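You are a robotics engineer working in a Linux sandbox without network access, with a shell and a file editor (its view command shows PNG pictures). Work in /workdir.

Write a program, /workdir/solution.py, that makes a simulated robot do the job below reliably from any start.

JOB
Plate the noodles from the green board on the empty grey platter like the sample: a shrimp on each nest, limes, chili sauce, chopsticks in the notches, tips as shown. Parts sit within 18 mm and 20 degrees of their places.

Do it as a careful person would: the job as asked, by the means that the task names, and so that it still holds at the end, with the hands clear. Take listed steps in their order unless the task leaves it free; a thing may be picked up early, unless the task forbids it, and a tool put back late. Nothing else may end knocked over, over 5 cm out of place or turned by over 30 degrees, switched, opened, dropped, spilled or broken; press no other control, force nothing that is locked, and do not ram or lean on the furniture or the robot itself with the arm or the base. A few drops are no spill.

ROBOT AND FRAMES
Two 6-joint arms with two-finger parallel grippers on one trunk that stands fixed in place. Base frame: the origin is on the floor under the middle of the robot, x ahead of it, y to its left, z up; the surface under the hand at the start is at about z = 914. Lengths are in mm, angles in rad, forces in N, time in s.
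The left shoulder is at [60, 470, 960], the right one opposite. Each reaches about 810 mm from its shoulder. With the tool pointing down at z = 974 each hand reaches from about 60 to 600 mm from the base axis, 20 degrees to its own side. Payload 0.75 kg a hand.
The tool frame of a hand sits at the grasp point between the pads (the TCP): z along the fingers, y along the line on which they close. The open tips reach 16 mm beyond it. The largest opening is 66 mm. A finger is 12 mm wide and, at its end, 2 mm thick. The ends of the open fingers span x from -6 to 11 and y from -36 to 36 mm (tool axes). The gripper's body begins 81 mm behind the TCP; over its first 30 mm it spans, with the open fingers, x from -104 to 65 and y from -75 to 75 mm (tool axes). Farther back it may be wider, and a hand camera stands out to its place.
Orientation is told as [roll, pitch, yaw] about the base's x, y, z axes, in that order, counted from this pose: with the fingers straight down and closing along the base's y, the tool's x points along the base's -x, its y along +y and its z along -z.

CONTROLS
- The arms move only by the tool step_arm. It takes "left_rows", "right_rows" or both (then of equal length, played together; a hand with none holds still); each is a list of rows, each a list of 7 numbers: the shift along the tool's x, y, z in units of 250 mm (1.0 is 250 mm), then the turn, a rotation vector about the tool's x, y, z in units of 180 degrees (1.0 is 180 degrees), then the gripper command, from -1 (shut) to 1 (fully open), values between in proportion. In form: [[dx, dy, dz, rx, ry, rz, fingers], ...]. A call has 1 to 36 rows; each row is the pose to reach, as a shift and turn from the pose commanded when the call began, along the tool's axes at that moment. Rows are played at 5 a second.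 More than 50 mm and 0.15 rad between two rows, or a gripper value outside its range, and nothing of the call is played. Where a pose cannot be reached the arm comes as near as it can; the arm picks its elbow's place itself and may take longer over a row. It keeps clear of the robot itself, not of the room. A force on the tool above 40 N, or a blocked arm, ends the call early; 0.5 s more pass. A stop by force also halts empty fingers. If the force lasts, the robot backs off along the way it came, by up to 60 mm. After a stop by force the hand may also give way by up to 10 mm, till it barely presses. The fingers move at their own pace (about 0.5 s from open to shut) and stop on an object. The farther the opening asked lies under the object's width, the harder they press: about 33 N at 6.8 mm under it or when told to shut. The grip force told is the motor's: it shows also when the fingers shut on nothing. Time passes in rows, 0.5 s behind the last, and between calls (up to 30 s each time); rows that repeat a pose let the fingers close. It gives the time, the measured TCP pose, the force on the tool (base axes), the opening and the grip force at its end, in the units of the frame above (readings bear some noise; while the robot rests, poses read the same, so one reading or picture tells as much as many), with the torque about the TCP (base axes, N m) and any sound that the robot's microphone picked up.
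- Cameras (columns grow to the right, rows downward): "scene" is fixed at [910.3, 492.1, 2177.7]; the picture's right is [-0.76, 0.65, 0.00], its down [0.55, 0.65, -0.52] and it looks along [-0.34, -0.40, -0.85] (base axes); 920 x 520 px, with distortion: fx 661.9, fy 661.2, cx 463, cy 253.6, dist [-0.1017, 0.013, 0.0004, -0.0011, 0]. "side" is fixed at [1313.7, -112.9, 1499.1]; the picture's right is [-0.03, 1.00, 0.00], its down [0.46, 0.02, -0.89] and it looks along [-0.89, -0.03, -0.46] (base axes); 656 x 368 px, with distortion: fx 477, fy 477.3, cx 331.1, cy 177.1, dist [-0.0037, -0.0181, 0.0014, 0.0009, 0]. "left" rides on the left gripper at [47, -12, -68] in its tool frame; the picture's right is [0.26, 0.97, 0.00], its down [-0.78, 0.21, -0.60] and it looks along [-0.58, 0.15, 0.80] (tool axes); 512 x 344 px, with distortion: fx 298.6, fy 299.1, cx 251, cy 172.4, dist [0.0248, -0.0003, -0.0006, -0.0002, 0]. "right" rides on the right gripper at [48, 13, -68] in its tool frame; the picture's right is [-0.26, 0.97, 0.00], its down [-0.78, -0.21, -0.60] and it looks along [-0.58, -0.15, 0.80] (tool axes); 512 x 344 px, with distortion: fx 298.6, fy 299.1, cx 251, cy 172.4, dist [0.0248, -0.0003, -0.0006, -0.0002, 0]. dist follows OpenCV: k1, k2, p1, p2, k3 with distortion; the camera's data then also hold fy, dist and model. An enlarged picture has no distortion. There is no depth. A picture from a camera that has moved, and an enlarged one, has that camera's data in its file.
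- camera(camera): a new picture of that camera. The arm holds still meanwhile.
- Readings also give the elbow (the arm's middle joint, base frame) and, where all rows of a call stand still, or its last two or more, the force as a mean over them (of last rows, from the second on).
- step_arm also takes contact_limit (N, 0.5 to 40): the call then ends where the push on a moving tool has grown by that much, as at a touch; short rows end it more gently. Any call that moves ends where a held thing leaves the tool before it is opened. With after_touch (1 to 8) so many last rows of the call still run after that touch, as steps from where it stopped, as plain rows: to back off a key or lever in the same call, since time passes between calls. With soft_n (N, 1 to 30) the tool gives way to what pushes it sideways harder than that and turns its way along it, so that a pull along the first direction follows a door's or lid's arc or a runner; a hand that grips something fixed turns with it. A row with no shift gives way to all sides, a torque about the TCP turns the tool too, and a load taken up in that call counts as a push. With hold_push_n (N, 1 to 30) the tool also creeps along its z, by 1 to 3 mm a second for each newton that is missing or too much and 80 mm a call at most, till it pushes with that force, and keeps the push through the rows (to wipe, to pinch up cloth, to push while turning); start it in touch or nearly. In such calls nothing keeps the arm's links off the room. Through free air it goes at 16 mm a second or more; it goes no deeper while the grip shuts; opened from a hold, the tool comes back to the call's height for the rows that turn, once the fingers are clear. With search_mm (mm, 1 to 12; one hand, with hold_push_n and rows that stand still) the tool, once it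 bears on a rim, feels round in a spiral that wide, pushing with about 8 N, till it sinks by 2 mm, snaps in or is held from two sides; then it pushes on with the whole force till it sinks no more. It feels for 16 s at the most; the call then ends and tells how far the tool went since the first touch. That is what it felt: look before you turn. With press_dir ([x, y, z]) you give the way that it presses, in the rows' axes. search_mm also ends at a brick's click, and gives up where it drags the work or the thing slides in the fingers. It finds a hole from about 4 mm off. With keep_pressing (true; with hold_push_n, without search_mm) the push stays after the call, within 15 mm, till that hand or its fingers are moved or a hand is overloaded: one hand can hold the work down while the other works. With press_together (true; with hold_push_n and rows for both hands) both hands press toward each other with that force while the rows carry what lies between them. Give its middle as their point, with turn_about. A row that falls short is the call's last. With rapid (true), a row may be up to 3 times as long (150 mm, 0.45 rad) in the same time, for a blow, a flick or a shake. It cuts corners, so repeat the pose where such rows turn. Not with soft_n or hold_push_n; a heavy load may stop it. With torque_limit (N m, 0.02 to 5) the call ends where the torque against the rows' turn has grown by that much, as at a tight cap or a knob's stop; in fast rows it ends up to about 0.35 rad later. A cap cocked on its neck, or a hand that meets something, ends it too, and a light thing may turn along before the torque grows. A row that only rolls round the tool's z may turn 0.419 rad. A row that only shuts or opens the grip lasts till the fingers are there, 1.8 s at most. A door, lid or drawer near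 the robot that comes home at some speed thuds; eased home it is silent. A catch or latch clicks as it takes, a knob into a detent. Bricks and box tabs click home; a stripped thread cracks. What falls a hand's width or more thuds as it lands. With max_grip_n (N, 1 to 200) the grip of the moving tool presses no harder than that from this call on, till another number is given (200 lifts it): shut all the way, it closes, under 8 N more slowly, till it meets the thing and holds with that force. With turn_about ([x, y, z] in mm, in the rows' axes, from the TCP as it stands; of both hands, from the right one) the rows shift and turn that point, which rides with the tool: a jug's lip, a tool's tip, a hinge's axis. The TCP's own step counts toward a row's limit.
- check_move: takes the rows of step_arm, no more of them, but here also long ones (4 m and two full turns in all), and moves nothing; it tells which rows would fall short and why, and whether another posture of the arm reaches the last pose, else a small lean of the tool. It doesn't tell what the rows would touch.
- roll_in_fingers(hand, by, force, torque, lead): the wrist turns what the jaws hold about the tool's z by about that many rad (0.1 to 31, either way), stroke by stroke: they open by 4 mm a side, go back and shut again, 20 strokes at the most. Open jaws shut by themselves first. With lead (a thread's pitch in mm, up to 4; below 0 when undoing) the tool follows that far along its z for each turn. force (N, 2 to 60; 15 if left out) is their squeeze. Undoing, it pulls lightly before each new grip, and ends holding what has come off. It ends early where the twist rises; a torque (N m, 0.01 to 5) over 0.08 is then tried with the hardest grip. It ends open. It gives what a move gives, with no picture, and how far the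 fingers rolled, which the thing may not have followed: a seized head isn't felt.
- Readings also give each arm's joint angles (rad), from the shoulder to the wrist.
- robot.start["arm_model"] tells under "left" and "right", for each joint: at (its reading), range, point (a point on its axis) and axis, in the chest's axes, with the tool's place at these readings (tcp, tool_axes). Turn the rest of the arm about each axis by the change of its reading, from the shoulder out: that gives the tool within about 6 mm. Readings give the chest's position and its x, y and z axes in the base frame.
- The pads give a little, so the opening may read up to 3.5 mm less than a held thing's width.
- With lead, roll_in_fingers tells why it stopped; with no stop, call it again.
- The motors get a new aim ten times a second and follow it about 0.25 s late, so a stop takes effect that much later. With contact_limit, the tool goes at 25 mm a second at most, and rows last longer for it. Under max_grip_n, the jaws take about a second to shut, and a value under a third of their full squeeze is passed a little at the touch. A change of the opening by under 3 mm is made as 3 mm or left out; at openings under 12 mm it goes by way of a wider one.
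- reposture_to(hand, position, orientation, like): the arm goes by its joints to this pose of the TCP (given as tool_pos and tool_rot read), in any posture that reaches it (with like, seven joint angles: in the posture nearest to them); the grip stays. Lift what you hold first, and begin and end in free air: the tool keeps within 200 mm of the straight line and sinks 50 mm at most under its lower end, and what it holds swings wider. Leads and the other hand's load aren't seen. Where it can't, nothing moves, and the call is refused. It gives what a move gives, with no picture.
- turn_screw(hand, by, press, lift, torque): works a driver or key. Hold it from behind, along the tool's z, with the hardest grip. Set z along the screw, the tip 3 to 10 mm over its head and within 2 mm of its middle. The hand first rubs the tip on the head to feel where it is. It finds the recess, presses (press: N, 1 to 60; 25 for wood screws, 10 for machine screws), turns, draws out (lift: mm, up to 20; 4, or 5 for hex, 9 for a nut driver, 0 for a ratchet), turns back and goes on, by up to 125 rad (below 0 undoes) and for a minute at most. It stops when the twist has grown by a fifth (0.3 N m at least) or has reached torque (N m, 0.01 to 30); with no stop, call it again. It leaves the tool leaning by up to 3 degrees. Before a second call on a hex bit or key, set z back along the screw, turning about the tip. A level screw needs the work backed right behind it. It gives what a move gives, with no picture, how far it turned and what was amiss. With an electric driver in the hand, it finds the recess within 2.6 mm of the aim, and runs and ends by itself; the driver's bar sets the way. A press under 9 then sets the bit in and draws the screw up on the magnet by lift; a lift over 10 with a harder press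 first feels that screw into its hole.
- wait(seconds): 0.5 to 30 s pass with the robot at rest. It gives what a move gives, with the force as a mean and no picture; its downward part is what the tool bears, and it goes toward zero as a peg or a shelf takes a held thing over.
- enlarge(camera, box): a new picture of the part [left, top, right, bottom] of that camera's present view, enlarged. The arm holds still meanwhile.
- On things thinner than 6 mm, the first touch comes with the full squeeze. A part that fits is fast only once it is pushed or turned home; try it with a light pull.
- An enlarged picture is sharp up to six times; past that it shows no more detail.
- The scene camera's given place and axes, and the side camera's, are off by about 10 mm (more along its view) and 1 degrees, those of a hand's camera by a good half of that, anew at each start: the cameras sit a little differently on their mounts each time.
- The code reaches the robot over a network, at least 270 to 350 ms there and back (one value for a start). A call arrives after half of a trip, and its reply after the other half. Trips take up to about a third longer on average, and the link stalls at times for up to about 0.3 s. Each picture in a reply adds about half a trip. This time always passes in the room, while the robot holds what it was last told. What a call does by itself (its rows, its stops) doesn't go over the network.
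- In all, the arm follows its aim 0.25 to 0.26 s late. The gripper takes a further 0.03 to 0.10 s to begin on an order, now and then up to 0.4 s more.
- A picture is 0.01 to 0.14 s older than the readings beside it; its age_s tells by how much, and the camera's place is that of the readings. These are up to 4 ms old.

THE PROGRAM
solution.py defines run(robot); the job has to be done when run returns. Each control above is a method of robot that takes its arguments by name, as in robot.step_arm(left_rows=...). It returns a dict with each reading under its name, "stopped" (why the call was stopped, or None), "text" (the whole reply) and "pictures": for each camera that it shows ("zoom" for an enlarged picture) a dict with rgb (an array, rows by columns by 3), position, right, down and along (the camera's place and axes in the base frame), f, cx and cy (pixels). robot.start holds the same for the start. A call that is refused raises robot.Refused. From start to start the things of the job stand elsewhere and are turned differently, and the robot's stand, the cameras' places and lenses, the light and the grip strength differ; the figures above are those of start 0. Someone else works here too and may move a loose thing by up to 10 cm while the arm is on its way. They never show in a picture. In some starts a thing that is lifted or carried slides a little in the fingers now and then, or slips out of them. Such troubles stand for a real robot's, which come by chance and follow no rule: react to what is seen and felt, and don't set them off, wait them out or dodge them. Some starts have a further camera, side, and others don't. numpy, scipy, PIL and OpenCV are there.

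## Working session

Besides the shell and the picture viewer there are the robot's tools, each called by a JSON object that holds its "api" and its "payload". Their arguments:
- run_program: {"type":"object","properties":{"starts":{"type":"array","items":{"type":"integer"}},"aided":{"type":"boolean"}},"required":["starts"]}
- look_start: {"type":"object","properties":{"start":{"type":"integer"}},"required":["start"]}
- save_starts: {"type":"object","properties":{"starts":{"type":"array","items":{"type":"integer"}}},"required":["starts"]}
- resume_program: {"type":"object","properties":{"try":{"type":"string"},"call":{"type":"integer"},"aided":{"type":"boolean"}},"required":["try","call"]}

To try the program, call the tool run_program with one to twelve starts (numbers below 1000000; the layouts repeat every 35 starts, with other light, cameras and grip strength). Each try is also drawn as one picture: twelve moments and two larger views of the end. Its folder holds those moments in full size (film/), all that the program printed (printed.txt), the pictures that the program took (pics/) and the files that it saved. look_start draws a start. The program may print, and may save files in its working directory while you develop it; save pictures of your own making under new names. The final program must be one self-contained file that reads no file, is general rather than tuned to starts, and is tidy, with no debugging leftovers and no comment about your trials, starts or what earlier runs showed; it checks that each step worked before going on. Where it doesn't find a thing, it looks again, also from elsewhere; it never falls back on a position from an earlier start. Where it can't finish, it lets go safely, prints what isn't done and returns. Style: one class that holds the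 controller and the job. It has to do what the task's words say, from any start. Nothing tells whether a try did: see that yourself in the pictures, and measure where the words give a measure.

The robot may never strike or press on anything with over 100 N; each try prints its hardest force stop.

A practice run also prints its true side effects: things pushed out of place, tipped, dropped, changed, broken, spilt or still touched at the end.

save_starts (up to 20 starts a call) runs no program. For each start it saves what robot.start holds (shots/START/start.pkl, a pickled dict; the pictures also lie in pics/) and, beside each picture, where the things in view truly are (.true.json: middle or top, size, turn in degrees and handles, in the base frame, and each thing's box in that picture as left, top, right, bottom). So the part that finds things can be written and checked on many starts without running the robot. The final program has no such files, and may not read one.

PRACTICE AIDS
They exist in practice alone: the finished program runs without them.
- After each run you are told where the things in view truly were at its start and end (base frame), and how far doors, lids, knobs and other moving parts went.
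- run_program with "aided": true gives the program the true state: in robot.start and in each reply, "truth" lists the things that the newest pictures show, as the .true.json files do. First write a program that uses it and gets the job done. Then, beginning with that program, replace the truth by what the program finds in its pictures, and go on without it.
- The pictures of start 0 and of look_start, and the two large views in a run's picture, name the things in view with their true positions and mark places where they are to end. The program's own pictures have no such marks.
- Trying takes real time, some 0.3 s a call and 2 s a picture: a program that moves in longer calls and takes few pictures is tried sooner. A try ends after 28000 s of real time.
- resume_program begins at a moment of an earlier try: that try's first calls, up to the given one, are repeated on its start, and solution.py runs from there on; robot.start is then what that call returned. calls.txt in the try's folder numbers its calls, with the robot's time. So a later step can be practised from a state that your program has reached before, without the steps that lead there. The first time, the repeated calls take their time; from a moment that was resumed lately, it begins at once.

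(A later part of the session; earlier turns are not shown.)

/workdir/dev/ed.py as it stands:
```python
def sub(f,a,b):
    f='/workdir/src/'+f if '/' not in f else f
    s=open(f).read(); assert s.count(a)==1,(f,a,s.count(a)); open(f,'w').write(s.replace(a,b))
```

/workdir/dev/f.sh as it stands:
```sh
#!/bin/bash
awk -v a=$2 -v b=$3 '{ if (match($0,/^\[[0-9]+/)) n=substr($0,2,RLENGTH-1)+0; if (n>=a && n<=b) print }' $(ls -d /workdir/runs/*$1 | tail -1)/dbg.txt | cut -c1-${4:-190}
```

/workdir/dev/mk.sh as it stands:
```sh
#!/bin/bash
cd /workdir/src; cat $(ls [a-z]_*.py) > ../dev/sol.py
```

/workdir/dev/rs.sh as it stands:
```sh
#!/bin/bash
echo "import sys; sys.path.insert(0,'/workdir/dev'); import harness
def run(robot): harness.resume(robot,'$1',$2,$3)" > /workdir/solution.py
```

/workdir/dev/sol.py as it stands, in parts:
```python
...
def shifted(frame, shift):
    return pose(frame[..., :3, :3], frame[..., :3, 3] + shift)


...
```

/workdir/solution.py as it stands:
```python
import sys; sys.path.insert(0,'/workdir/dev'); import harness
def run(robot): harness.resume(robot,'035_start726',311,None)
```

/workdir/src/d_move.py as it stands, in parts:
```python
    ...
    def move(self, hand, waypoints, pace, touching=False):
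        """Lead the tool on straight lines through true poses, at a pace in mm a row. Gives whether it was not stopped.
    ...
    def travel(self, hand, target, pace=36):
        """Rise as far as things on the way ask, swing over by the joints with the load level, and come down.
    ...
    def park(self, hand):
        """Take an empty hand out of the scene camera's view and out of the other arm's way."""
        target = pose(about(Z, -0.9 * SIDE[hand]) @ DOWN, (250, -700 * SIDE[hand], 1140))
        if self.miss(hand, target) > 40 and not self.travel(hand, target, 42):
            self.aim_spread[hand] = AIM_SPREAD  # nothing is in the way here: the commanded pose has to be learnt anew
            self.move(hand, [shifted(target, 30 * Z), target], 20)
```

```bash
cd /workdir/dev; ./f.sh 045_start706 248 600 170 | grep -v '  see\|fingers\|  grip\|PLACES' | head -50; ./rs.sh 035_start726 311 None
```

```text
        LOST shrimp [509.1  -1.4 930. ] m-0.64 err [93.  88.9  4. ] yaw -156 tilt 43/172
        NEW shrimp [419.1 -91.1 928.6] m0.94 e0.98 err [ 2.5 -0.3  2.6] yaw -2 tilt 172/172
[294 790s] MOVE shrimp left flip cost 17.3 [419.  -91.  928.6] lean 172 -> [420.  -90.  927.6] err [ 2.5 -0.2  2.6] yaw -2 tilt 172/172
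[295 814s]    move l 36 to [407.5 -49.3 970.6] err [-57.3 -36.3  -8.7] 5.8 up 0.0 w 56.1 0.0   
[296 817s]    move l 36 to [407.5 -49.3 970.6] err [-52.7 -33.3  -9.5] 5.3 up -0.6 w 56.1 0.0   
[297 819s]    move l 36 to [407.5 -49.3 970.6] err [-52.7 -33.   -9.2] 5.3 up -2.3 w 56.1 0.1   
[297 819s] PICK FAILED
[298 827s]    move l 42 to [ 250.  700. 1140.] err [ 16.7 -23.6  -6.1] 5.3 up 0.3 w 56.1 0.0   
[299 829s]    move l 42 to [ 250.  700. 1140.] err [ 16.1 -22.2  -7.9] 5.3 up -0.5 w 56.1 0.0   
[300 831s]    move l 42 to [ 250.  700. 1140.] err [ 15.8 -21.5  -7.7] 5.2 up -0.6 w 56.1 0.0   
[301 833s]    move l 20 to [ 250.  700. 1140.] err [ 15.  -20.   -6.3] 4.9 up -0.9 w 56.1 0.1   
[303 833s] MOVE shrimp left flip cost 18.2 [419.  -91.  928.6] lean 172 -> [420.  -90.  927.6] err [ 2.5 -0.2  2.6] yaw -2 tilt 172/172
[304 848s]    move l 36 to [394.4 -50.7 970.6] err [-31.   -9.9   0.9] 2.4 up -0.4 w 52.1 0.0   
[305 850s]    move l 36 to [394.4 -50.7 970.6] err [-1.1  3.1 -3.2] 0.3 up -0.5 w 52.1 0.0   
        upd shrimp [419.8 -90.7 928.6] by 0.0/0 m0.41 e0.39 err [2.5 0.1 2.6] yaw -2 tilt 172/172
[307 854s]    move l 8 to [399.6 -58.2 962.6] err [-2.4 -0.7 -0.6] 0.4 up 0.8 w 52.1 0.1   
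[308 856s]    move l 6 to [412.8 -81.5 938.5] err [-0.9 -0.4 -0.8] 0.4 up 0.1 w 52.1 0.1   
[310 860s]    move l 3 to [411.  -83.6 947.1] err [-0.3 -0.4 -3.1] 0.4 up -2.7 w 40.5 3.9   
[312 868s]    move l 24 to [410.6 -83.7 964.7] err [-2.4 -0.7 -0.2] 0.3 up -0.7 w 40.5 4.0   
[313 868s]   held shrimp shift(tool) [ 0.  -0.6  2.8] turn [-2.3 -2.2 -6.2] m0.57 e0.49 err [-1.9 -2.3 -2.7] yaw 0 tilt 79/77
[314 870s]    move l 6 to [408.5 -84.  959.3] err [-0.8  0.  -0.1] 0.2 up -1.1 w 40.5 3.8   
[315 872s]    move l 3 to [408.5 -84.  952.3] err [-1.  -0.9  2. ] 0.3 up 1.5 w 40.5 4.4   
[317 875s]    move l 10 to [373.8 -70.1 986.5] err [-0.9 -0.6  1.2] 0.3 up -1.2 w 51.7 0.0   
        upd shrimp [405.5 -84.5 927.6] by 14.5/15 m0.76 e0.92 err [-1.4 -0.6  0.6] yaw 0 tilt 0/0
[320 890s]    move l 42 to [ 250.  700. 1140.] err [ 0.5 -0.6  1. ] 0.4 up -1.0 w 51.7 0.1   
[322 890s] MOVE shrimp right final cost 0.6 [405.4 -84.6 927.6] lean 0 -> [ 501.3 -136.4  957.6] err [-1.3 -0.7  0.6] yaw 1 tilt 0/0
[323 905s]    move r 36 to [412.5 -84.4 985.7] err [-0.1  2.  -0.5] 0.3 up -0.3 w 53.8 0.1   
        upd shrimp [405.  -84.9 927.6] by 0.0/1 m0.44 e0.82 err [-1.3 -0.8  0.6] yaw -0 tilt 0/0
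[325 908s]    move r 8 to [410.4 -84.9 973.8] err [ 2.  -0.6  1.2] 0.4 up 1.3 w 53.8 0.1   
[326 910s]    move r 6 to [405.4 -84.9 938.1] err [ 2.5 -0.7  1.7] 0.4 up 1.2 w 53.8 0.0   
[327 911s]    move r 6 to [405.4 -84.9 938.1] err [ 0.8 -0.5  0.2] 0.2 up 2.2 w 53.8 0.1   
[329 915s]    move r 3 to [406.1 -85.6 946.9] err [1.  1.2 1.9] 0.4 up -2.2 w 41.6 5.1   
[332 927s]    move r 24 to [ 500.4 -135.9  981.9] err [ 0.5 -0.3  0.1] 0.3 up 0.9 w 41.6 5.0   
[333 927s]   held shrimp shift(tool) [ 0. -0.  0.] turn [-0.   0.   0.3] m0.54 e0.56 err [ 0.4 -2.7  0.7] yaw 0 tilt 0/0
[334 930s]    move r 6 to [ 500.3 -136.4  973.9] err [0.4 0.5 2.6] 0.3 up 1.1 w 41.6 5.0   
[335 931s]    move r 6 to [ 500.3 -136.4  973.9] err [ 0.7 -0.4  2. ] 0.3 up 2.2 w 41.6 5.5   
[336 932s]    move r 6 to [ 500.3 -136.4  973.9] err [ 0.3 -0.3 -2.3] 0.2 up 1.2 w 41.6 5.4   
[337 933s]    move r 3 to [ 500.3 -136.4  966.9] err [0.1 0.5 1.1] 0.4 up 0.7 w 41.6 4.8   
[339 936s]    move r 10 to [ 493.9 -132.6 1017.5] err [-0.3  1.6 -1.5] 0.3 up -2.2 w 52.5 0.0   
        upd shrimp [ 501.2 -136.5  957.6] by 0.0/0 m0.37 e0.65 err [-1.1 -1.4  0.6] yaw 1 tilt 0/0
[342 951s]    move r 42 to [ 250. -700. 1140.] err [-1.1  1.1  0.6] 0.3 up -0.3 w 52.5 0.1   
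END []
```

```bash
cd /workdir/dev; export OMP_NUM_THREADS=1; python - <<'E'
from ed import sub
sub('d_move.py','''            self.move(hand, [shifted(target, 30 * Z), target], 20)
''','''            self.travel(hand, target, 42)
''')
E
./mk.sh; cat ../solution.py; ./f.sh 035_start726 290 335 170 | grep -v '  see\|fingers\|  grip\|   move.*[0-9] *$' | head
```

```text
import sys; sys.path.insert(0,'/workdir/dev'); import harness
def run(robot): harness.resume(robot,'035_start726',311,None)
        upd lime [335.6 309.  924.4] by 0.4/0 m0.96 e0.98 err [-0.3 -0.   0.4] yaw -0 tilt 0/0 lines [0.097, 0.969] 
[299 762s]    move l 24 to [522.5  -1.7 953.2] err [-10.   26.6  11.7] 10.0 up 0.4 w 36.5 0.1 stopped in row 24 (left hand): the held thing left the tool; the comma  
        NEW lime [487.8  60.3 924.4] m0.85 e1.00 err [ 1.8 -1.9  5.4] yaw -179 tilt 0/120
[306 775s] INSPECT lime [487.8  60.3 924.4]
        upd lime [487.9  59.9 924.4] by 0.3/1 m0.79 e0.75 err [ 1.9 -2.2  5.4] yaw -179 tilt 0/120 lines [0.004, 0.693] OVERTURNED
[311 804s] PLACES xxxxxx-x--- missing [] real 1049s
[311 804s] MOVE lime left flip cost 19.8 [487.9  59.9 924.4] lean 0 -> [300.  -60.  924.4] err [ 1.9 -2.2  5.4] yaw -179 tilt 0/120
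        upd lime [487.9  60.1 924.4] by 0.7/0 m0.88 e1.00 err [ 2.  -1.7  5.4] yaw -180 tilt 0/120
[322 832s]   held lime shift(tool) [-0.1  0.1  0.8] turn [ 0. -0.  0.] m0.91 e0.96 err [-5.3 -0.2 -3.7] yaw 180 tilt 90/30
        LOST lime [300.7 -59.8 924.4] m-0.67 err [-290.6  -83.4   -5.6] yaw -97 tilt 0/0
```

{"api": "resume_program", "payload": {"try": "035_start726", "call": 311, "aided": true}}

```text
start 726: the program ran to its end; ended at 1064 s after 107 calls; force stops 0; side effects: none; picture: runs/046_start726/film.png
truly, at the start (base frame, mm): oblong platter middle [502.0, -53.0, 923.0], turned -164.0 degrees; noodle nest middle [630.0, 485.0, 939.0], turned -58.0 degrees; noodle nest middle [573.0, 356.0, 939.0], turned -95.0 degrees; noodle nest middle [623.0, 263.0, 936.0], turned -14.0 degrees; jumbo shrimp middle [511.0, 521.0, 927.0], turned 70.0 degrees; jumbo shrimp middle [605.0, 167.0, 921.0], turned -157.0 degrees; jumbo shrimp middle [498.0, 284.0, 931.0], turned -173.0 degrees; lime wedge middle [542.0, 201.0, 934.0], turned -159.0 degrees; lime wedge middle [352.0, 308.0, 929.0], turned -85.0 degrees; chili sauce dish middle [364.0, 222.0, 935.0], turned 138.0 degrees; red chopstick middle [442.0, 385.0, 942.0], turned 175.0 degrees; red chopstick middle [406.0, 388.0, 942.0], turned 175.0 degrees; garnish board middle [494.0, 345.0, 926.0], turned -95.0 degrees; sample dish middle [549.0, -416.0, 966.0], turned -93.0 degrees
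truly, at the end (base frame, mm): oblong platter middle [502.0, -53.0, 923.0], turned -164.0 degrees; noodle nest middle [551.0, -74.0, 935.0], turned -151.0 degrees; noodle nest middle [615.0, -62.0, 935.0], turned -102.0 degrees; noodle nest middle [482.0, -96.0, 935.0], turned -65.0 degrees; jumbo shrimp middle [482.0, -98.0, 957.0], turned -144.0 degrees; jumbo shrimp middle [559.0, -78.0, 957.0], turned -151.0 degrees; jumbo shrimp middle [614.0, -60.0, 957.0], turned -142.0 degrees; lime wedge middle [592.0, 24.0, 930.0], turned -163.0 degrees; lime wedge middle [525.0, -6.0, 930.0], turned -156.0 degrees; chili sauce dish middle [451.0, -24.0, 931.0], turned 118.0 degrees; red chopstick middle [374.0, -92.0, 931.0], turned -164.0 degrees; red chopstick middle [397.0, -80.0, 931.0], turned -164.0 degrees
empty: []
```

```bash
cd /workdir/dev; ./f.sh 046_start726 248 600 170 | grep -v '  see\|fingers\|  grip\|PLACES\|   move.*[0-9] *$' | head -40
```

```text
[313 804s] MOVE lime left flip cost 20.7 [488.   60.  924.4] lean 0 -> [405.   60.  924.4] err [ 2.  -2.1  5.4] yaw -179 tilt 0/120
        upd lime [487.9  60.  924.4] by 0.6/0 m0.88 e1.00 err [ 2.  -1.8  5.4] yaw -180 tilt 0/120
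[326 836s]   held lime shift(tool) [-0.3  0.   1.2] turn [ 0. -0. -0.] m0.92 e0.98 err [ 3.4  3.1 -4. ] yaw -180 tilt 89/30
        upd lime [412.   62.7 924.4] by 6.3/3 m0.72 e0.97 err [ 0.1 -0.4  0.4] yaw 0 tilt 0/0
[336 851s] INSPECT lime [412.1  62.8 924.4]
        upd lime [412.1  63.  924.4] by 0.3/0 m0.85 e0.90 err [ 0.3 -0.3  0.4] yaw 0 tilt 0/0 lines [0.099, 0.746] 
[339 871s] MOVE lime left final cost 4.8 [412.1  63.  924.4] lean 0 -> [524.2  -5.6 930.4] err [ 0.3 -0.3  0.4] yaw 0 tilt 0/0
        upd lime [411.7  62.9 924.4] by 0.3/0 m0.80 e0.99 err [ 0.3 -0.5  0.4] yaw 1 tilt 0/0 lines [0.095, 0.511] 
[351 906s]   held lime shift(tool) [-0.   0.1  0.1] turn [-0.  0. -0.] m0.84 e0.83 err [0.2 0.3 0.7] yaw -1 tilt 0/0
        upd lime [523.7  -5.3 930.4] by 0.9/1 m0.94 e0.97 err [ 0.3 -0.1  0.4] yaw 0 tilt 0/0 lines [0.092, 0.527] 
[360 922s] MOVE dish left final cost 1.0 [362.3 222.5 935. ] lean 0 -> [450.5 -25.1 931. ] err [ 0.1 -0.1 -0. ] yaw 0 tilt 0/0
        upd dish [363.1 222.2 935. ] by 0.9/0 m0.88 e0.94 err [ 0.7 -0.4 -0. ] yaw 0 tilt 0/0
[370 951s]   held dish shift(tool) [ 0.  0. -0.] turn [-0. -0.  0.] m0.92 e0.98 err [ 0.3 -0.3  0.7] yaw 0 tilt 0/0
        upd dish [450.2 -23.8 931. ] by 0.4/0 m0.92 e0.94 err [ 0.9 -0.6  0. ] yaw 0 tilt 0/0
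[379 966s] MOVE stick left final cost 1.6 [440.4 386.5 942. ] lean 0 -> [371.1 -87.7 931. ] err [ 0.1  0.8 -0. ] yaw 0 tilt 0/0
        upd stick [440.6 387.4 942. ] by 0.6/0 m0.96 e1.00 err [-0.   1.5  0. ] yaw 0 tilt 0/0
[390 1000s]   held stick shift(tool) [0. 0. 0.] turn [0. 0. 0.] m0.96 e1.00 err [-0.7  2.1  1.5] yaw 0 tilt 0/0
        upd stick [372.5 -89.1 931. ] by 0.7/0 m0.92 e0.92 err [-0.6  2.   0. ] yaw 0 tilt 0/0
[399 1016s] MOVE stick left final cost 1.5 [404.5 389.5 942. ] lean 0 -> [396.6 -80.1 931. ] err [ 0.1  0.8 -0. ] yaw 0 tilt 0/0
        upd stick [404.6 388.7 942. ] by 0.6/0 m0.99 e1.00 err [0. 0. 0.] yaw 0 tilt 0/0
[409 1043s]   held stick shift(tool) [0. 0. 0.] turn [0. 0. 0.] m0.99 e1.00 err [ 0.4 -1.5  1.7] yaw 0 tilt 0/1
        upd stick [395.5 -80.1 931. ] by 0.9/0 m0.98 e0.96 err [ 0.1 -0.9  0. ] yaw 0 tilt 0/0
END []
```

```bash
cd /workdir; cp -r src src_v11; cd dev; ./mk.sh; cp stub.py ../solution.py; cat ../solution.py
```

```text
import sys; sys.path.insert(0,'/workdir/dev')
from harness import run
```

{"api": "run_program", "payload": {"starts": [737,738,744,748,754,755,762,769], "aided": true}}

```text
start 737: the program ran to its end; ended at 1190 s after 427 calls; force stops 0; side effects: none; picture: runs/047_start737/film.png
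truly, at the start (base frame, mm): oblong platter middle [472.0, -132.0, 923.0], turned -91.0 degrees; noodle nest middle [618.0, 347.0, 939.0], turned 116.0 degrees; noodle nest middle [613.0, 252.0, 939.0], turned -114.0 degrees; noodle nest middle [586.0, 162.0, 939.0], turned -90.0 degrees; jumbo shrimp middle [509.0, 344.0, 931.0], turned -90.0 degrees; jumbo shrimp middle [509.0, 269.0, 931.0], turned -20.0 degrees; jumbo shrimp middle [509.0, 194.0, 931.0], turned 50.0 degrees; lime wedge middle [614.0, 64.0, 934.0], turned 104.0 degrees; lime wedge middle [508.0, 110.0, 934.0], turned 0.0 degrees; chili sauce dish middle [421.0, 93.0, 935.0], turned 150.0 degrees; red chopstick middle [454.0, 269.0, 942.0], turned 180.0 degrees; red chopstick middle [418.0, 269.0, 942.0], turned 180.0 degrees; garnish board middle [509.0, 234.0, 926.0], turned -90.0 degrees
truly, at the end (base frame, mm): oblong platter middle [473.0, -133.0, 923.0], turned -91.0 degrees; noodle nest middle [507.0, -17.0, 935.0], turned 73.0 degrees; noodle nest middle [507.0, -93.0, 935.0], turned -146.0 degrees; noodle nest middle [507.0, -162.0, 935.0], turned -116.0 degrees; jumbo shrimp middle [509.0, -19.0, 957.0], turned -72.0 degrees; jumbo shrimp middle [512.0, -92.0, 957.0], turned -71.0 degrees; jumbo shrimp middle [511.0, -165.0, 957.0], turned -73.0 degrees; lime wedge middle [433.0, -91.0, 930.0], turned -90.0 degrees; lime wedge middle [434.0, -18.0, 930.0], turned -92.0 degrees; chili sauce dish middle [431.0, -173.0, 931.0], turned 132.0 degrees; red chopstick middle [464.0, -266.0, 931.0], turned -91.0 degrees; red chopstick middle [465.0, -240.0, 931.0], turned -91.0 degrees; sample dish middle [532.0, -517.0, 966.0], turned -70.0 degrees
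empty: []

start 738: the program ran to its end; ended at 1226 s after 441 calls; force stops 0; side effects: none; picture: runs/047_start738/film.png
truly, at the start (base frame, mm): oblong platter middle [405.0, -68.0, 923.0], turned -77.0 degrees; noodle nest middle [547.0, 462.0, 939.0], turned 3.0 degrees; noodle nest middle [578.0, 337.0, 936.0], turned 92.0 degrees; noodle nest middle [523.0, 248.0, 939.0], turned -88.0 degrees; jumbo shrimp middle [437.0, 426.0, 931.0], turned -88.0 degrees; jumbo shrimp middle [498.0, 349.0, 931.0], turned 109.0 degrees; jumbo shrimp middle [444.0, 276.0, 931.0], turned 52.0 degrees; lime wedge middle [506.0, 136.0, 929.0], turned 7.0 degrees; lime wedge middle [283.0, 438.0, 919.0], turned -91.0 degrees; chili sauce dish middle [580.0, 138.0, 931.0], turned 159.0 degrees; red chopstick middle [385.0, 348.0, 942.0], turned -178.0 degrees; red chopstick middle [349.0, 347.0, 942.0], turned -178.0 degrees; sample dish middle [466.0, -463.0, 966.0], turned -78.0 degrees; garnish board middle [442.0, 316.0, 926.0], turned -88.0 degrees
truly, at the end (base frame, mm): oblong platter middle [405.0, -68.0, 923.0], turned -77.0 degrees; noodle nest middle [431.0, -16.0, 935.0], turned -48.0 degrees; noodle nest middle [446.0, -91.0, 935.0], turned 87.0 degrees; noodle nest middle [415.0, 52.0, 935.0], turned -105.0 degrees; jumbo shrimp middle [449.0, -91.0, 957.0], turned -55.0 degrees; jumbo shrimp middle [433.0, -21.0, 957.0], turned -55.0 degrees; jumbo shrimp middle [416.0, 51.0, 957.0], turned -58.0 degrees; lime wedge middle [355.0, -37.0, 930.0], turned -75.0 degrees; lime wedge middle [340.0, 33.0, 930.0], turned -76.0 degrees; chili sauce dish middle [369.0, -116.0, 931.0], turned -156.0 degrees; red chopstick middle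 [426.0, -173.0, 931.0], turned -77.0 degrees; red chopstick middle [432.0, -199.0, 931.0], turned -78.0 degrees; sample dish middle [466.0, -463.0, 966.0], turned -78.0 degrees
empty: []

start 744: the program ran to its end; ended at 1177 s after 426 calls; force stops 0; side effects: none; picture: runs/047_start744/film.png
truly, at the start (base frame, mm): oblong platter middle [533.0, -147.0, 923.0], turned -32.0 degrees; noodle nest middle [594.0, 429.0, 935.0], turned 32.0 degrees; noodle nest middle [594.0, 268.0, 935.0], turned 82.0 degrees; noodle nest middle [584.0, 186.0, 938.0], turned -12.0 degrees; jumbo shrimp middle [453.0, 366.0, 931.0], turned -90.0 degrees; jumbo shrimp middle [558.0, 341.0, 931.0], turned 96.0 degrees; jumbo shrimp middle [467.0, 194.0, 931.0], turned -75.0 degrees; lime wedge middle [589.0, 118.0, 931.0], turned -156.0 degrees; lime wedge middle [451.0, 97.0, 934.0], turned -40.0 degrees; chili sauce dish middle [383.0, 131.0, 935.0], turned -90.0 degrees; red chopstick middle [398.0, 291.0, 942.0], turned -180.0 degrees; red chopstick middle [362.0, 291.0, 942.0], turned -180.0 degrees; garnish board middle [453.0, 256.0, 926.0], turned -90.0 degrees
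truly, at the end (base frame, mm): oblong platter middle [534.0, -145.0, 923.0], turned -32.0 degrees; noodle nest middle [577.0, -132.0, 935.0], turned -95.0 degrees; noodle nest middle [451.0, -55.0, 935.0], turned 45.0 degrees; noodle nest middle [514.0, -90.0, 935.0], turned -55.0 degrees; jumbo shrimp middle [518.0, -94.0, 957.0], turned -10.0 degrees; jumbo shrimp middle [583.0, -130.0, 957.0], turned -11.0 degrees; jumbo shrimp middle [453.0, -56.0, 957.0], turned -12.0 degrees; lime wedge middle [418.0, -120.0, 930.0], turned -29.0 degrees; lime wedge middle [476.0, -159.0, 930.0], turned -32.0 degrees; chili sauce dish middle [545.0, -202.0, 931.0], turned -122.0 degrees; red chopstick middle [624.0, -205.0, 931.0], turned -32.0 degrees; red chopstick middle [648.0, -219.0, 931.0], turned -32.0 degrees; sample dish middle [523.0, -522.0, 966.0], turned -101.0 degrees
empty: []

start 748: the program ran to its end; ended at 1047 s after 400 calls; force stops 0; side effects: none; picture: runs/047_start748/film.png
truly, at the start (base frame, mm): oblong platter middle [529.0, -112.0, 923.0], turned -25.0 degrees; noodle nest middle [555.0, 442.0, 939.0], turned -102.0 degrees; noodle nest middle [608.0, 344.0, 939.0], turned -62.0 degrees; noodle nest middle [595.0, 249.0, 939.0], turned 158.0 degrees; jumbo shrimp middle [488.0, 408.0, 931.0], turned -88.0 degrees; jumbo shrimp middle [401.0, 180.0, 931.0], turned 163.0 degrees; jumbo shrimp middle [372.0, 91.0, 921.0], turned 1.0 degrees; lime wedge middle [571.0, 174.0, 934.0], turned 2.0 degrees; lime wedge middle [412.0, 479.0, 929.0], turned 179.0 degrees; chili sauce dish middle [491.0, 165.0, 935.0], turned 57.0 degrees; red chopstick middle [436.0, 332.0, 942.0], turned -178.0 degrees; red chopstick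 middle [400.0, 330.0, 942.0], turned -178.0 degrees; garnish board middle [492.0, 298.0, 926.0], turned -88.0 degrees
truly, at the end (base frame, mm): oblong platter middle [529.0, -112.0, 923.0], turned -25.0 degrees; noodle nest middle [440.0, -30.0, 935.0], turned -163.0 degrees; noodle nest middle [569.0, -95.0, 935.0], turned -134.0 degrees; noodle nest middle [504.0, -61.0, 935.0], turned 133.0 degrees; jumbo shrimp middle [508.0, -62.0, 957.0], turned -3.0 degrees; jumbo shrimp middle [440.0, -29.0, 957.0], turned -6.0 degrees; jumbo shrimp middle [575.0, -93.0, 957.0], turned -4.0 degrees; lime wedge middle [476.0, -132.0, 930.0], turned -25.0 degrees; lime wedge middle [411.0, -102.0, 930.0], turned -25.0 degrees; chili sauce dish middle [550.0, -164.0, 931.0], turned 129.0 degrees; red chopstick middle [650.0, -171.0, 931.0], turned -26.0 degrees; red chopstick middle [628.0, -159.0, 931.0], turned -26.0 degrees; sample dish middle [554.0, -484.0, 966.0], turned -103.0 degrees
empty: []

start 754: the program ran to its end; ended at 1161 s after 428 calls; force stops 0; side effects: none; picture: runs/047_start754/film.png
truly, at the start (base frame, mm): oblong platter middle [503.0, -152.0, 923.0], turned -82.0 degrees; noodle nest middle [634.0, 367.0, 935.0], turned 53.0 degrees; noodle nest middle [572.0, 272.0, 939.0], turned -88.0 degrees; noodle nest middle [576.0, 184.0, 939.0], turned -88.0 degrees; jumbo shrimp middle [529.0, 381.0, 931.0], turned 92.0 degrees; jumbo shrimp middle [493.0, 287.0, 931.0], turned -18.0 degrees; jumbo shrimp middle [496.0, 212.0, 931.0], turned 52.0 degrees; lime wedge middle [617.0, 112.0, 934.0], turned -88.0 degrees; lime wedge middle [500.0, 128.0, 934.0], turned 2.0 degrees; chili sauce dish middle [365.0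, 85.0, 932.0], turned -171.0 degrees; red chopstick middle [438.0, 285.0, 942.0], turned -178.0 degrees; red chopstick middle [403.0, 284.0, 942.0], turned -178.0 degrees; garnish board middle [495.0, 252.0, 926.0], turned -88.0 degrees
truly, at the end (base frame, mm): oblong platter middle [503.0, -152.0, 923.0], turned -82.0 degrees; noodle nest middle [519.0, -31.0, 935.0], turned -5.0 degrees; noodle nest middle [534.0, -105.0, 935.0], turned -144.0 degrees; noodle nest middle [541.0, -180.0, 935.0], turned -133.0 degrees; jumbo shrimp middle [522.0, -34.0, 957.0], turned -62.0 degrees; jumbo shrimp middle [546.0, -178.0, 957.0], turned -63.0 degrees; jumbo shrimp middle [535.0, -105.0, 957.0], turned -61.0 degrees; lime wedge middle [456.0, -119.0, 930.0], turned -80.0 degrees; lime wedge middle [446.0, -44.0, 930.0], turned -83.0 degrees; chili sauce dish middle [466.0, -198.0, 931.0], turned -168.0 degrees; red chopstick middle [518.0, -286.0, 931.0], turned -82.0 degrees; red chopstick middle [517.0, -259.0, 931.0], turned -82.0 degrees; sample dish middle [577.0, -535.0, 966.0], turned -101.0 degrees
empty: []

start 755: the program ran to its end; ended at 1392 s after 474 calls; force stops 0; side effects: none; picture: runs/047_start755/film.png
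truly, at the start (base frame, mm): oblong platter middle [501.0, -120.0, 923.0], turned -3.0 degrees; noodle nest middle [556.0, 441.0, 936.0], turned 62.0 degrees; noodle nest middle [503.0, 341.0, 939.0], turned 122.0 degrees; noodle nest middle [517.0, 226.0, 939.0], turned -85.0 degrees; jumbo shrimp middle [413.0, 371.0, 931.0], turned 4.0 degrees; jumbo shrimp middle [431.0, 480.0, 925.0], turned 123.0 degrees; jumbo shrimp middle [437.0, 250.0, 931.0], turned 55.0 degrees; lime wedge middle [287.0, 238.0, 919.0], turned -80.0 degrees; lime wedge middle [489.0, 98.0, 919.0], turned -1.0 degrees; chili sauce dish middle [372.0, 130.0, 935.0], turned -13.0 degrees; red chopstick middle [376.0, 320.0, 942.0], turned -175.0 degrees; red chopstick middle [340.0, 317.0, 942.0], turned -175.0 degrees; garnish board middle [433.0, 290.0, 926.0], turned -85.0 degrees
truly, at the end (base frame, mm): oblong platter middle [504.0, -127.0, 923.0], turned -3.0 degrees; noodle nest middle [461.0, -87.0, 935.0], turned 8.0 degrees; noodle nest middle [389.0, -85.0, 935.0], turned 96.0 degrees; noodle nest middle [536.0, -93.0, 935.0], turned -149.0 degrees; jumbo shrimp middle [464.0, -89.0, 957.0], turned 18.0 degrees; jumbo shrimp middle [390.0, -84.0, 957.0], turned 20.0 degrees; jumbo shrimp middle [540.0, -93.0, 957.0], turned 19.0 degrees; lime wedge middle [392.0, -162.0, 930.0], turned -2.0 degrees; lime wedge middle [463.0, -167.0, 930.0], turned -2.0 degrees; chili sauce dish middle [542.0, -170.0, 931.0], turned -76.0 degrees; red chopstick middle [613.0, -135.0, 931.0], turned -3.0 degrees; red chopstick middle [639.0, -134.0, 931.0], turned -4.0 degrees; sample dish middle [513.0, -461.0, 966.0], turned -76.0 degrees
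empty: []

start 762: the program ran to its end; ended at 1053 s after 385 calls; force stops 0; side effects: none; picture: runs/047_start762/film.png
truly, at the start (base frame, mm): oblong platter middle [518.0, -105.0, 923.0], turned 35.0 degrees; noodle nest middle [535.0, 408.0, 939.0], turned -91.0 degrees; noodle nest middle [534.0, 320.0, 939.0], turned -91.0 degrees; noodle nest middle [533.0, 232.0, 939.0], turned -91.0 degrees; jumbo shrimp middle [467.0, 453.0, 931.0], turned -172.0 degrees; jumbo shrimp middle [456.0, 340.0, 931.0], turned -21.0 degrees; jumbo shrimp middle [455.0, 265.0, 931.0], turned 49.0 degrees; lime wedge middle [516.0, 137.0, 934.0], turned -124.0 degrees; lime wedge middle [440.0, 171.0, 934.0], turned -49.0 degrees; chili sauce dish middle [361.0, 171.0, 935.0], turned 43.0 degrees; red chopstick middle [401.0, 340.0, 942.0], turned 179.0 degrees; red chopstick middle [365.0, 341.0, 942.0], turned 179.0 degrees; garnish board middle [456.0, 305.0, 926.0], turned -91.0 degrees; sample dish middle [501.0, -478.0, 966.0], turned -92.0 degrees
truly, at the end (base frame, mm): oblong platter middle [519.0, -105.0, 923.0], turned 35.0 degrees; noodle nest middle [404.0, -143.0, 935.0], turned -128.0 degrees; noodle nest middle [524.0, -58.0, 935.0], turned -128.0 degrees; noodle nest middle [462.0, -101.0, 935.0], turned -128.0 degrees; jumbo shrimp middle [403.0, -140.0, 957.0], turned 55.0 degrees; jumbo shrimp middle [526.0, -59.0, 957.0], turned 54.0 degrees; jumbo shrimp middle [465.0, -100.0, 957.0], turned 59.0 degrees; lime wedge middle [452.0, -203.0, 930.0], turned 38.0 degrees; lime wedge middle [510.0, -161.0, 930.0], turned 35.0 degrees; chili sauce dish middle [575.0, -118.0, 931.0], turned 78.0 degrees; red chopstick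 middle [631.0, -31.0, 931.0], turned 35.0 degrees; red chopstick middle [610.0, -46.0, 931.0], turned 35.0 degrees; sample dish middle [501.0, -478.0, 966.0], turned -92.0 degrees
empty: []

start 769: the program ran to its end; ended at 1467 s after 553 calls; force stops 0; side effects: none; picture: runs/047_start769/film.png
truly, at the start (base frame, mm): oblong platter middle [469.0, -169.0, 923.0], turned 16.0 degrees; noodle nest middle [528.0, 381.0, 935.0], turned 103.0 degrees; noodle nest middle [517.0, 210.0, 939.0], turned -88.0 degrees; noodle nest middle [547.0, 136.0, 939.0], turned 19.0 degrees; jumbo shrimp middle [522.0, 275.0, 931.0], turned -179.0 degrees; jumbo shrimp middle [431.0, 290.0, 931.0], turned 46.0 degrees; jumbo shrimp middle [435.0, 193.0, 931.0], turned 118.0 degrees; lime wedge middle [591.0, 57.0, 922.0], turned -91.0 degrees; lime wedge middle [459.0, 91.0, 934.0], turned 152.0 degrees; chili sauce dish middle [356.0, 43.0, 935.0], turned 34.0 degrees; red chopstick middle [384.0, 223.0, 942.0], turned -178.0 degrees; red chopstick middle [348.0, 221.0, 942.0], turned -178.0 degrees; garnish board middle [440.0, 190.0, 926.0], turned -88.0 degrees
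truly, at the end (base frame, mm): oblong platter middle [469.0, -169.0, 923.0], turned 16.0 degrees; noodle nest middle [418.0, -146.0, 935.0], turned -62.0 degrees; noodle nest middle [489.0, -126.0, 935.0], turned -120.0 degrees; noodle nest middle [347.0, -166.0, 935.0], turned -13.0 degrees; jumbo shrimp middle [491.0, -127.0, 957.0], turned 36.0 degrees; jumbo shrimp middle [419.0, -144.0, 957.0], turned 37.0 degrees; jumbo shrimp middle [350.0, -164.0, 957.0], turned 36.0 degrees; lime wedge middle [442.0, -219.0, 930.0], turned 17.0 degrees; lime wedge middle [374.0, -238.0, 930.0], turned 16.0 degrees; chili sauce dish middle [518.0, -199.0, 931.0], turned 37.0 degrees; red chopstick middle [574.0, -141.0, 931.0], turned 16.0 degrees; red chopstick middle [600.0, -137.0, 931.0], turned 15.0 degrees; sample dish middle [524.0, -540.0, 966.0], turned -74.0 degrees
empty: []
```

```bash
cd /workdir/dev; python chk.py 047 | cut -c1-200; grep -h calibrated ../runs/047*/dbg.txt | sed 's/.*\(calibrated [A-Za-z]* vote [-0-9.]*\).*\(edge [0-9.]*\).*/\1 \2/'; python sum.py 047 | cut -c1-220 | head -60
```

```text
047_start737 OK  nest 3mm, shrimp 3mm/2deg, wedge 2mm/1deg, dish 1mm, chopstick 3mm/0deg
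047_start738 OK  nest 3mm, shrimp 3mm/2deg, wedge 1mm/2deg, dish 5mm, chopstick 1mm/1deg
047_start744 OK  nest 4mm, shrimp 4mm/2deg, wedge 2mm/3deg, dish 2mm, chopstick 2mm/0deg
047_start748 OK  nest 4mm, shrimp 3mm/2deg, wedge 2mm/0deg, dish 3mm, chopstick 3mm/1deg
047_start754 OK  nest 3mm, shrimp 2mm/1deg, wedge 2mm/2deg, dish 2mm, chopstick 2mm/0deg
047_start755 OK  nest 3mm, shrimp 3mm/3deg, wedge 3mm/1deg, dish 0mm, chopstick 4mm/1deg
047_start762 OK  nest 2mm, shrimp 3mm/4deg, wedge 2mm/3deg, dish 2mm, chopstick 1mm/0deg
047_start769 OK  nest 1mm, shrimp 3mm/1deg, wedge 3mm/1deg, dish 2mm, chopstick 2mm/1deg
calibrated True vote -2.7 edge 310.0
calibrated True vote 2.1 edge 262.0
calibrated True vote 2.8 edge 312.0
calibrated True vote 2.6 edge 314.0
calibrated True vote 2.6 edge 310.0
calibrated True vote 3.7 edge 262.0
calibrated True vote 3.0 edge 312.0
calibrated True vote 2.8 edge 260.0
047_start737 cal True vote -2.7 i i 49:neL2 70:neL>4 WRONG 89:neR0 110:neL>3 129:neR0 146:shL>5 166:shR2 185:shL>4 204:shR1 222:shL>4 241:shR0 262:liL2 284:liL>22 303:liR0 326:diR2 348:stL>4 370:stR1 390:stL>4 409:stR0 E
047_start738 cal True vote 2.1 i i OVER 47:neL0 lost-ne FAIL i 57:neL1 76:neL0 99:neL>2 118:neR0 136:shL0 156:shL>2 176:shR0 196:shL>2 213:shR0 231:liL~8 i 247:liL>4 273:liR0 296:liL^18 i 320:liL1 340:diL2 362:stL>7 382:
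047_start744 cal True vote 2.8 i i 44:neL>4 64:neR1 86:neL>4 107:neL5 128:shL>4 147:shR2 166:shL>4 184:shR1 204:shL2 224:liL>3 245:liR0 264:liL~11 i 280:liL>4 DROP@287 FAIL 292:liL>5 310:liR0 332:diR3 352:stL>6 372:stR2 
047_start748 cal True vote 2.6 i i 46:neL>4 67:neR2 87:neL3 WRONG 108:neL1 127:shR3 WRONG 145:shL4 167:shL2 188:liL>4 211:liR1 235:liL>7 258:liR1 285:diL>4 306:diR1 WRONG 325:stL>6 344:stR3 362:stL>6 380:stR2 END [] | xx
047_start754 cal True vote 2.6 i i 45:neL2 64:neL>4 lost-ne FAIL 69:neL>4 88:neR1 107:neL>4 124:neR1 147:shL>4 165:shR2 185:shL>4 203:shR1 220:shL>4 240:shR1 258:liL2 277:liL~13 i 294:liL>5 314:liR0 335:diR1 354:stL>4 37
047_start755 cal True vote 3.7 i OVER i OVER 48:neL>3 66:neR1 DROP@76 WRONG 85:neR1 WRONG 108:neL2 127:neL2 147:shL>5 165:shR2 183:shL>5 202:shR0 221:shL5 240:liL^15 i 266:liR0 290:liL>24 OVER OVER 311:liR^17 i 338:liR0 
047_start762 cal True vote 3.0 i i 47:neL3 64:neL>3 82:neR0 104:neL>3 123:neR0 144:shL4 WRONG 163:shL>3 181:shR0 198:shL>3 217:shR0 235:liL>3 261:liR0 282:liL>4 304:liR0 326:diR4 348:stL6 368:stL6 END [] | xxxxxxxxxxx 10
047_start769 cal True vote 2.8 i 43:neL>3 60:neR0 79:neL>3 98:neR0 118:neL>3 139:neR0 158:shL>3 177:shR0 196:shL>3 215:shR0 236:shL>3 256:shR0 276:liL>3 300:liR0 DROP@312 i 324:liR2 350:liL>22 FAIL 356:liL~26 370:liL>21 
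```

```bash
cd /workdir/dev; cat mk.sh; cat fin.py; ./mk.sh; python fin.py; wc final.py; awk 'length>130' final.py | wc -l; grep -n -E "self\.fits|self\.sights|self\.score|\.debug|\.lines|truth|open\(|pickle|imwrite|TODO|XXX" final.py
```

```text
#!/bin/bash
cd /workdir/src; cat $(ls [a-z]_*.py) > ../dev/sol.py
# writes the final, self-contained program
s=open('/workdir/dev/sol.py').read()
for line in ("            sight.debug = points, normals, offsets / scale, clear\n","        self.fits = fits\n","        self.score = score\n","        self.sights = sights\n",
             "        thing.match, thing.edge = best.match, best.edge\n","            lime.lines = whiter.clip(-0.1, 0.1).mean(1).max(), facing\n"):
    assert s.count(line)==1,line
    s=s.replace(line,'')
open('/workdir/dev/final.py','w').write(s)
  1748  12398 103453 final.py
3
```

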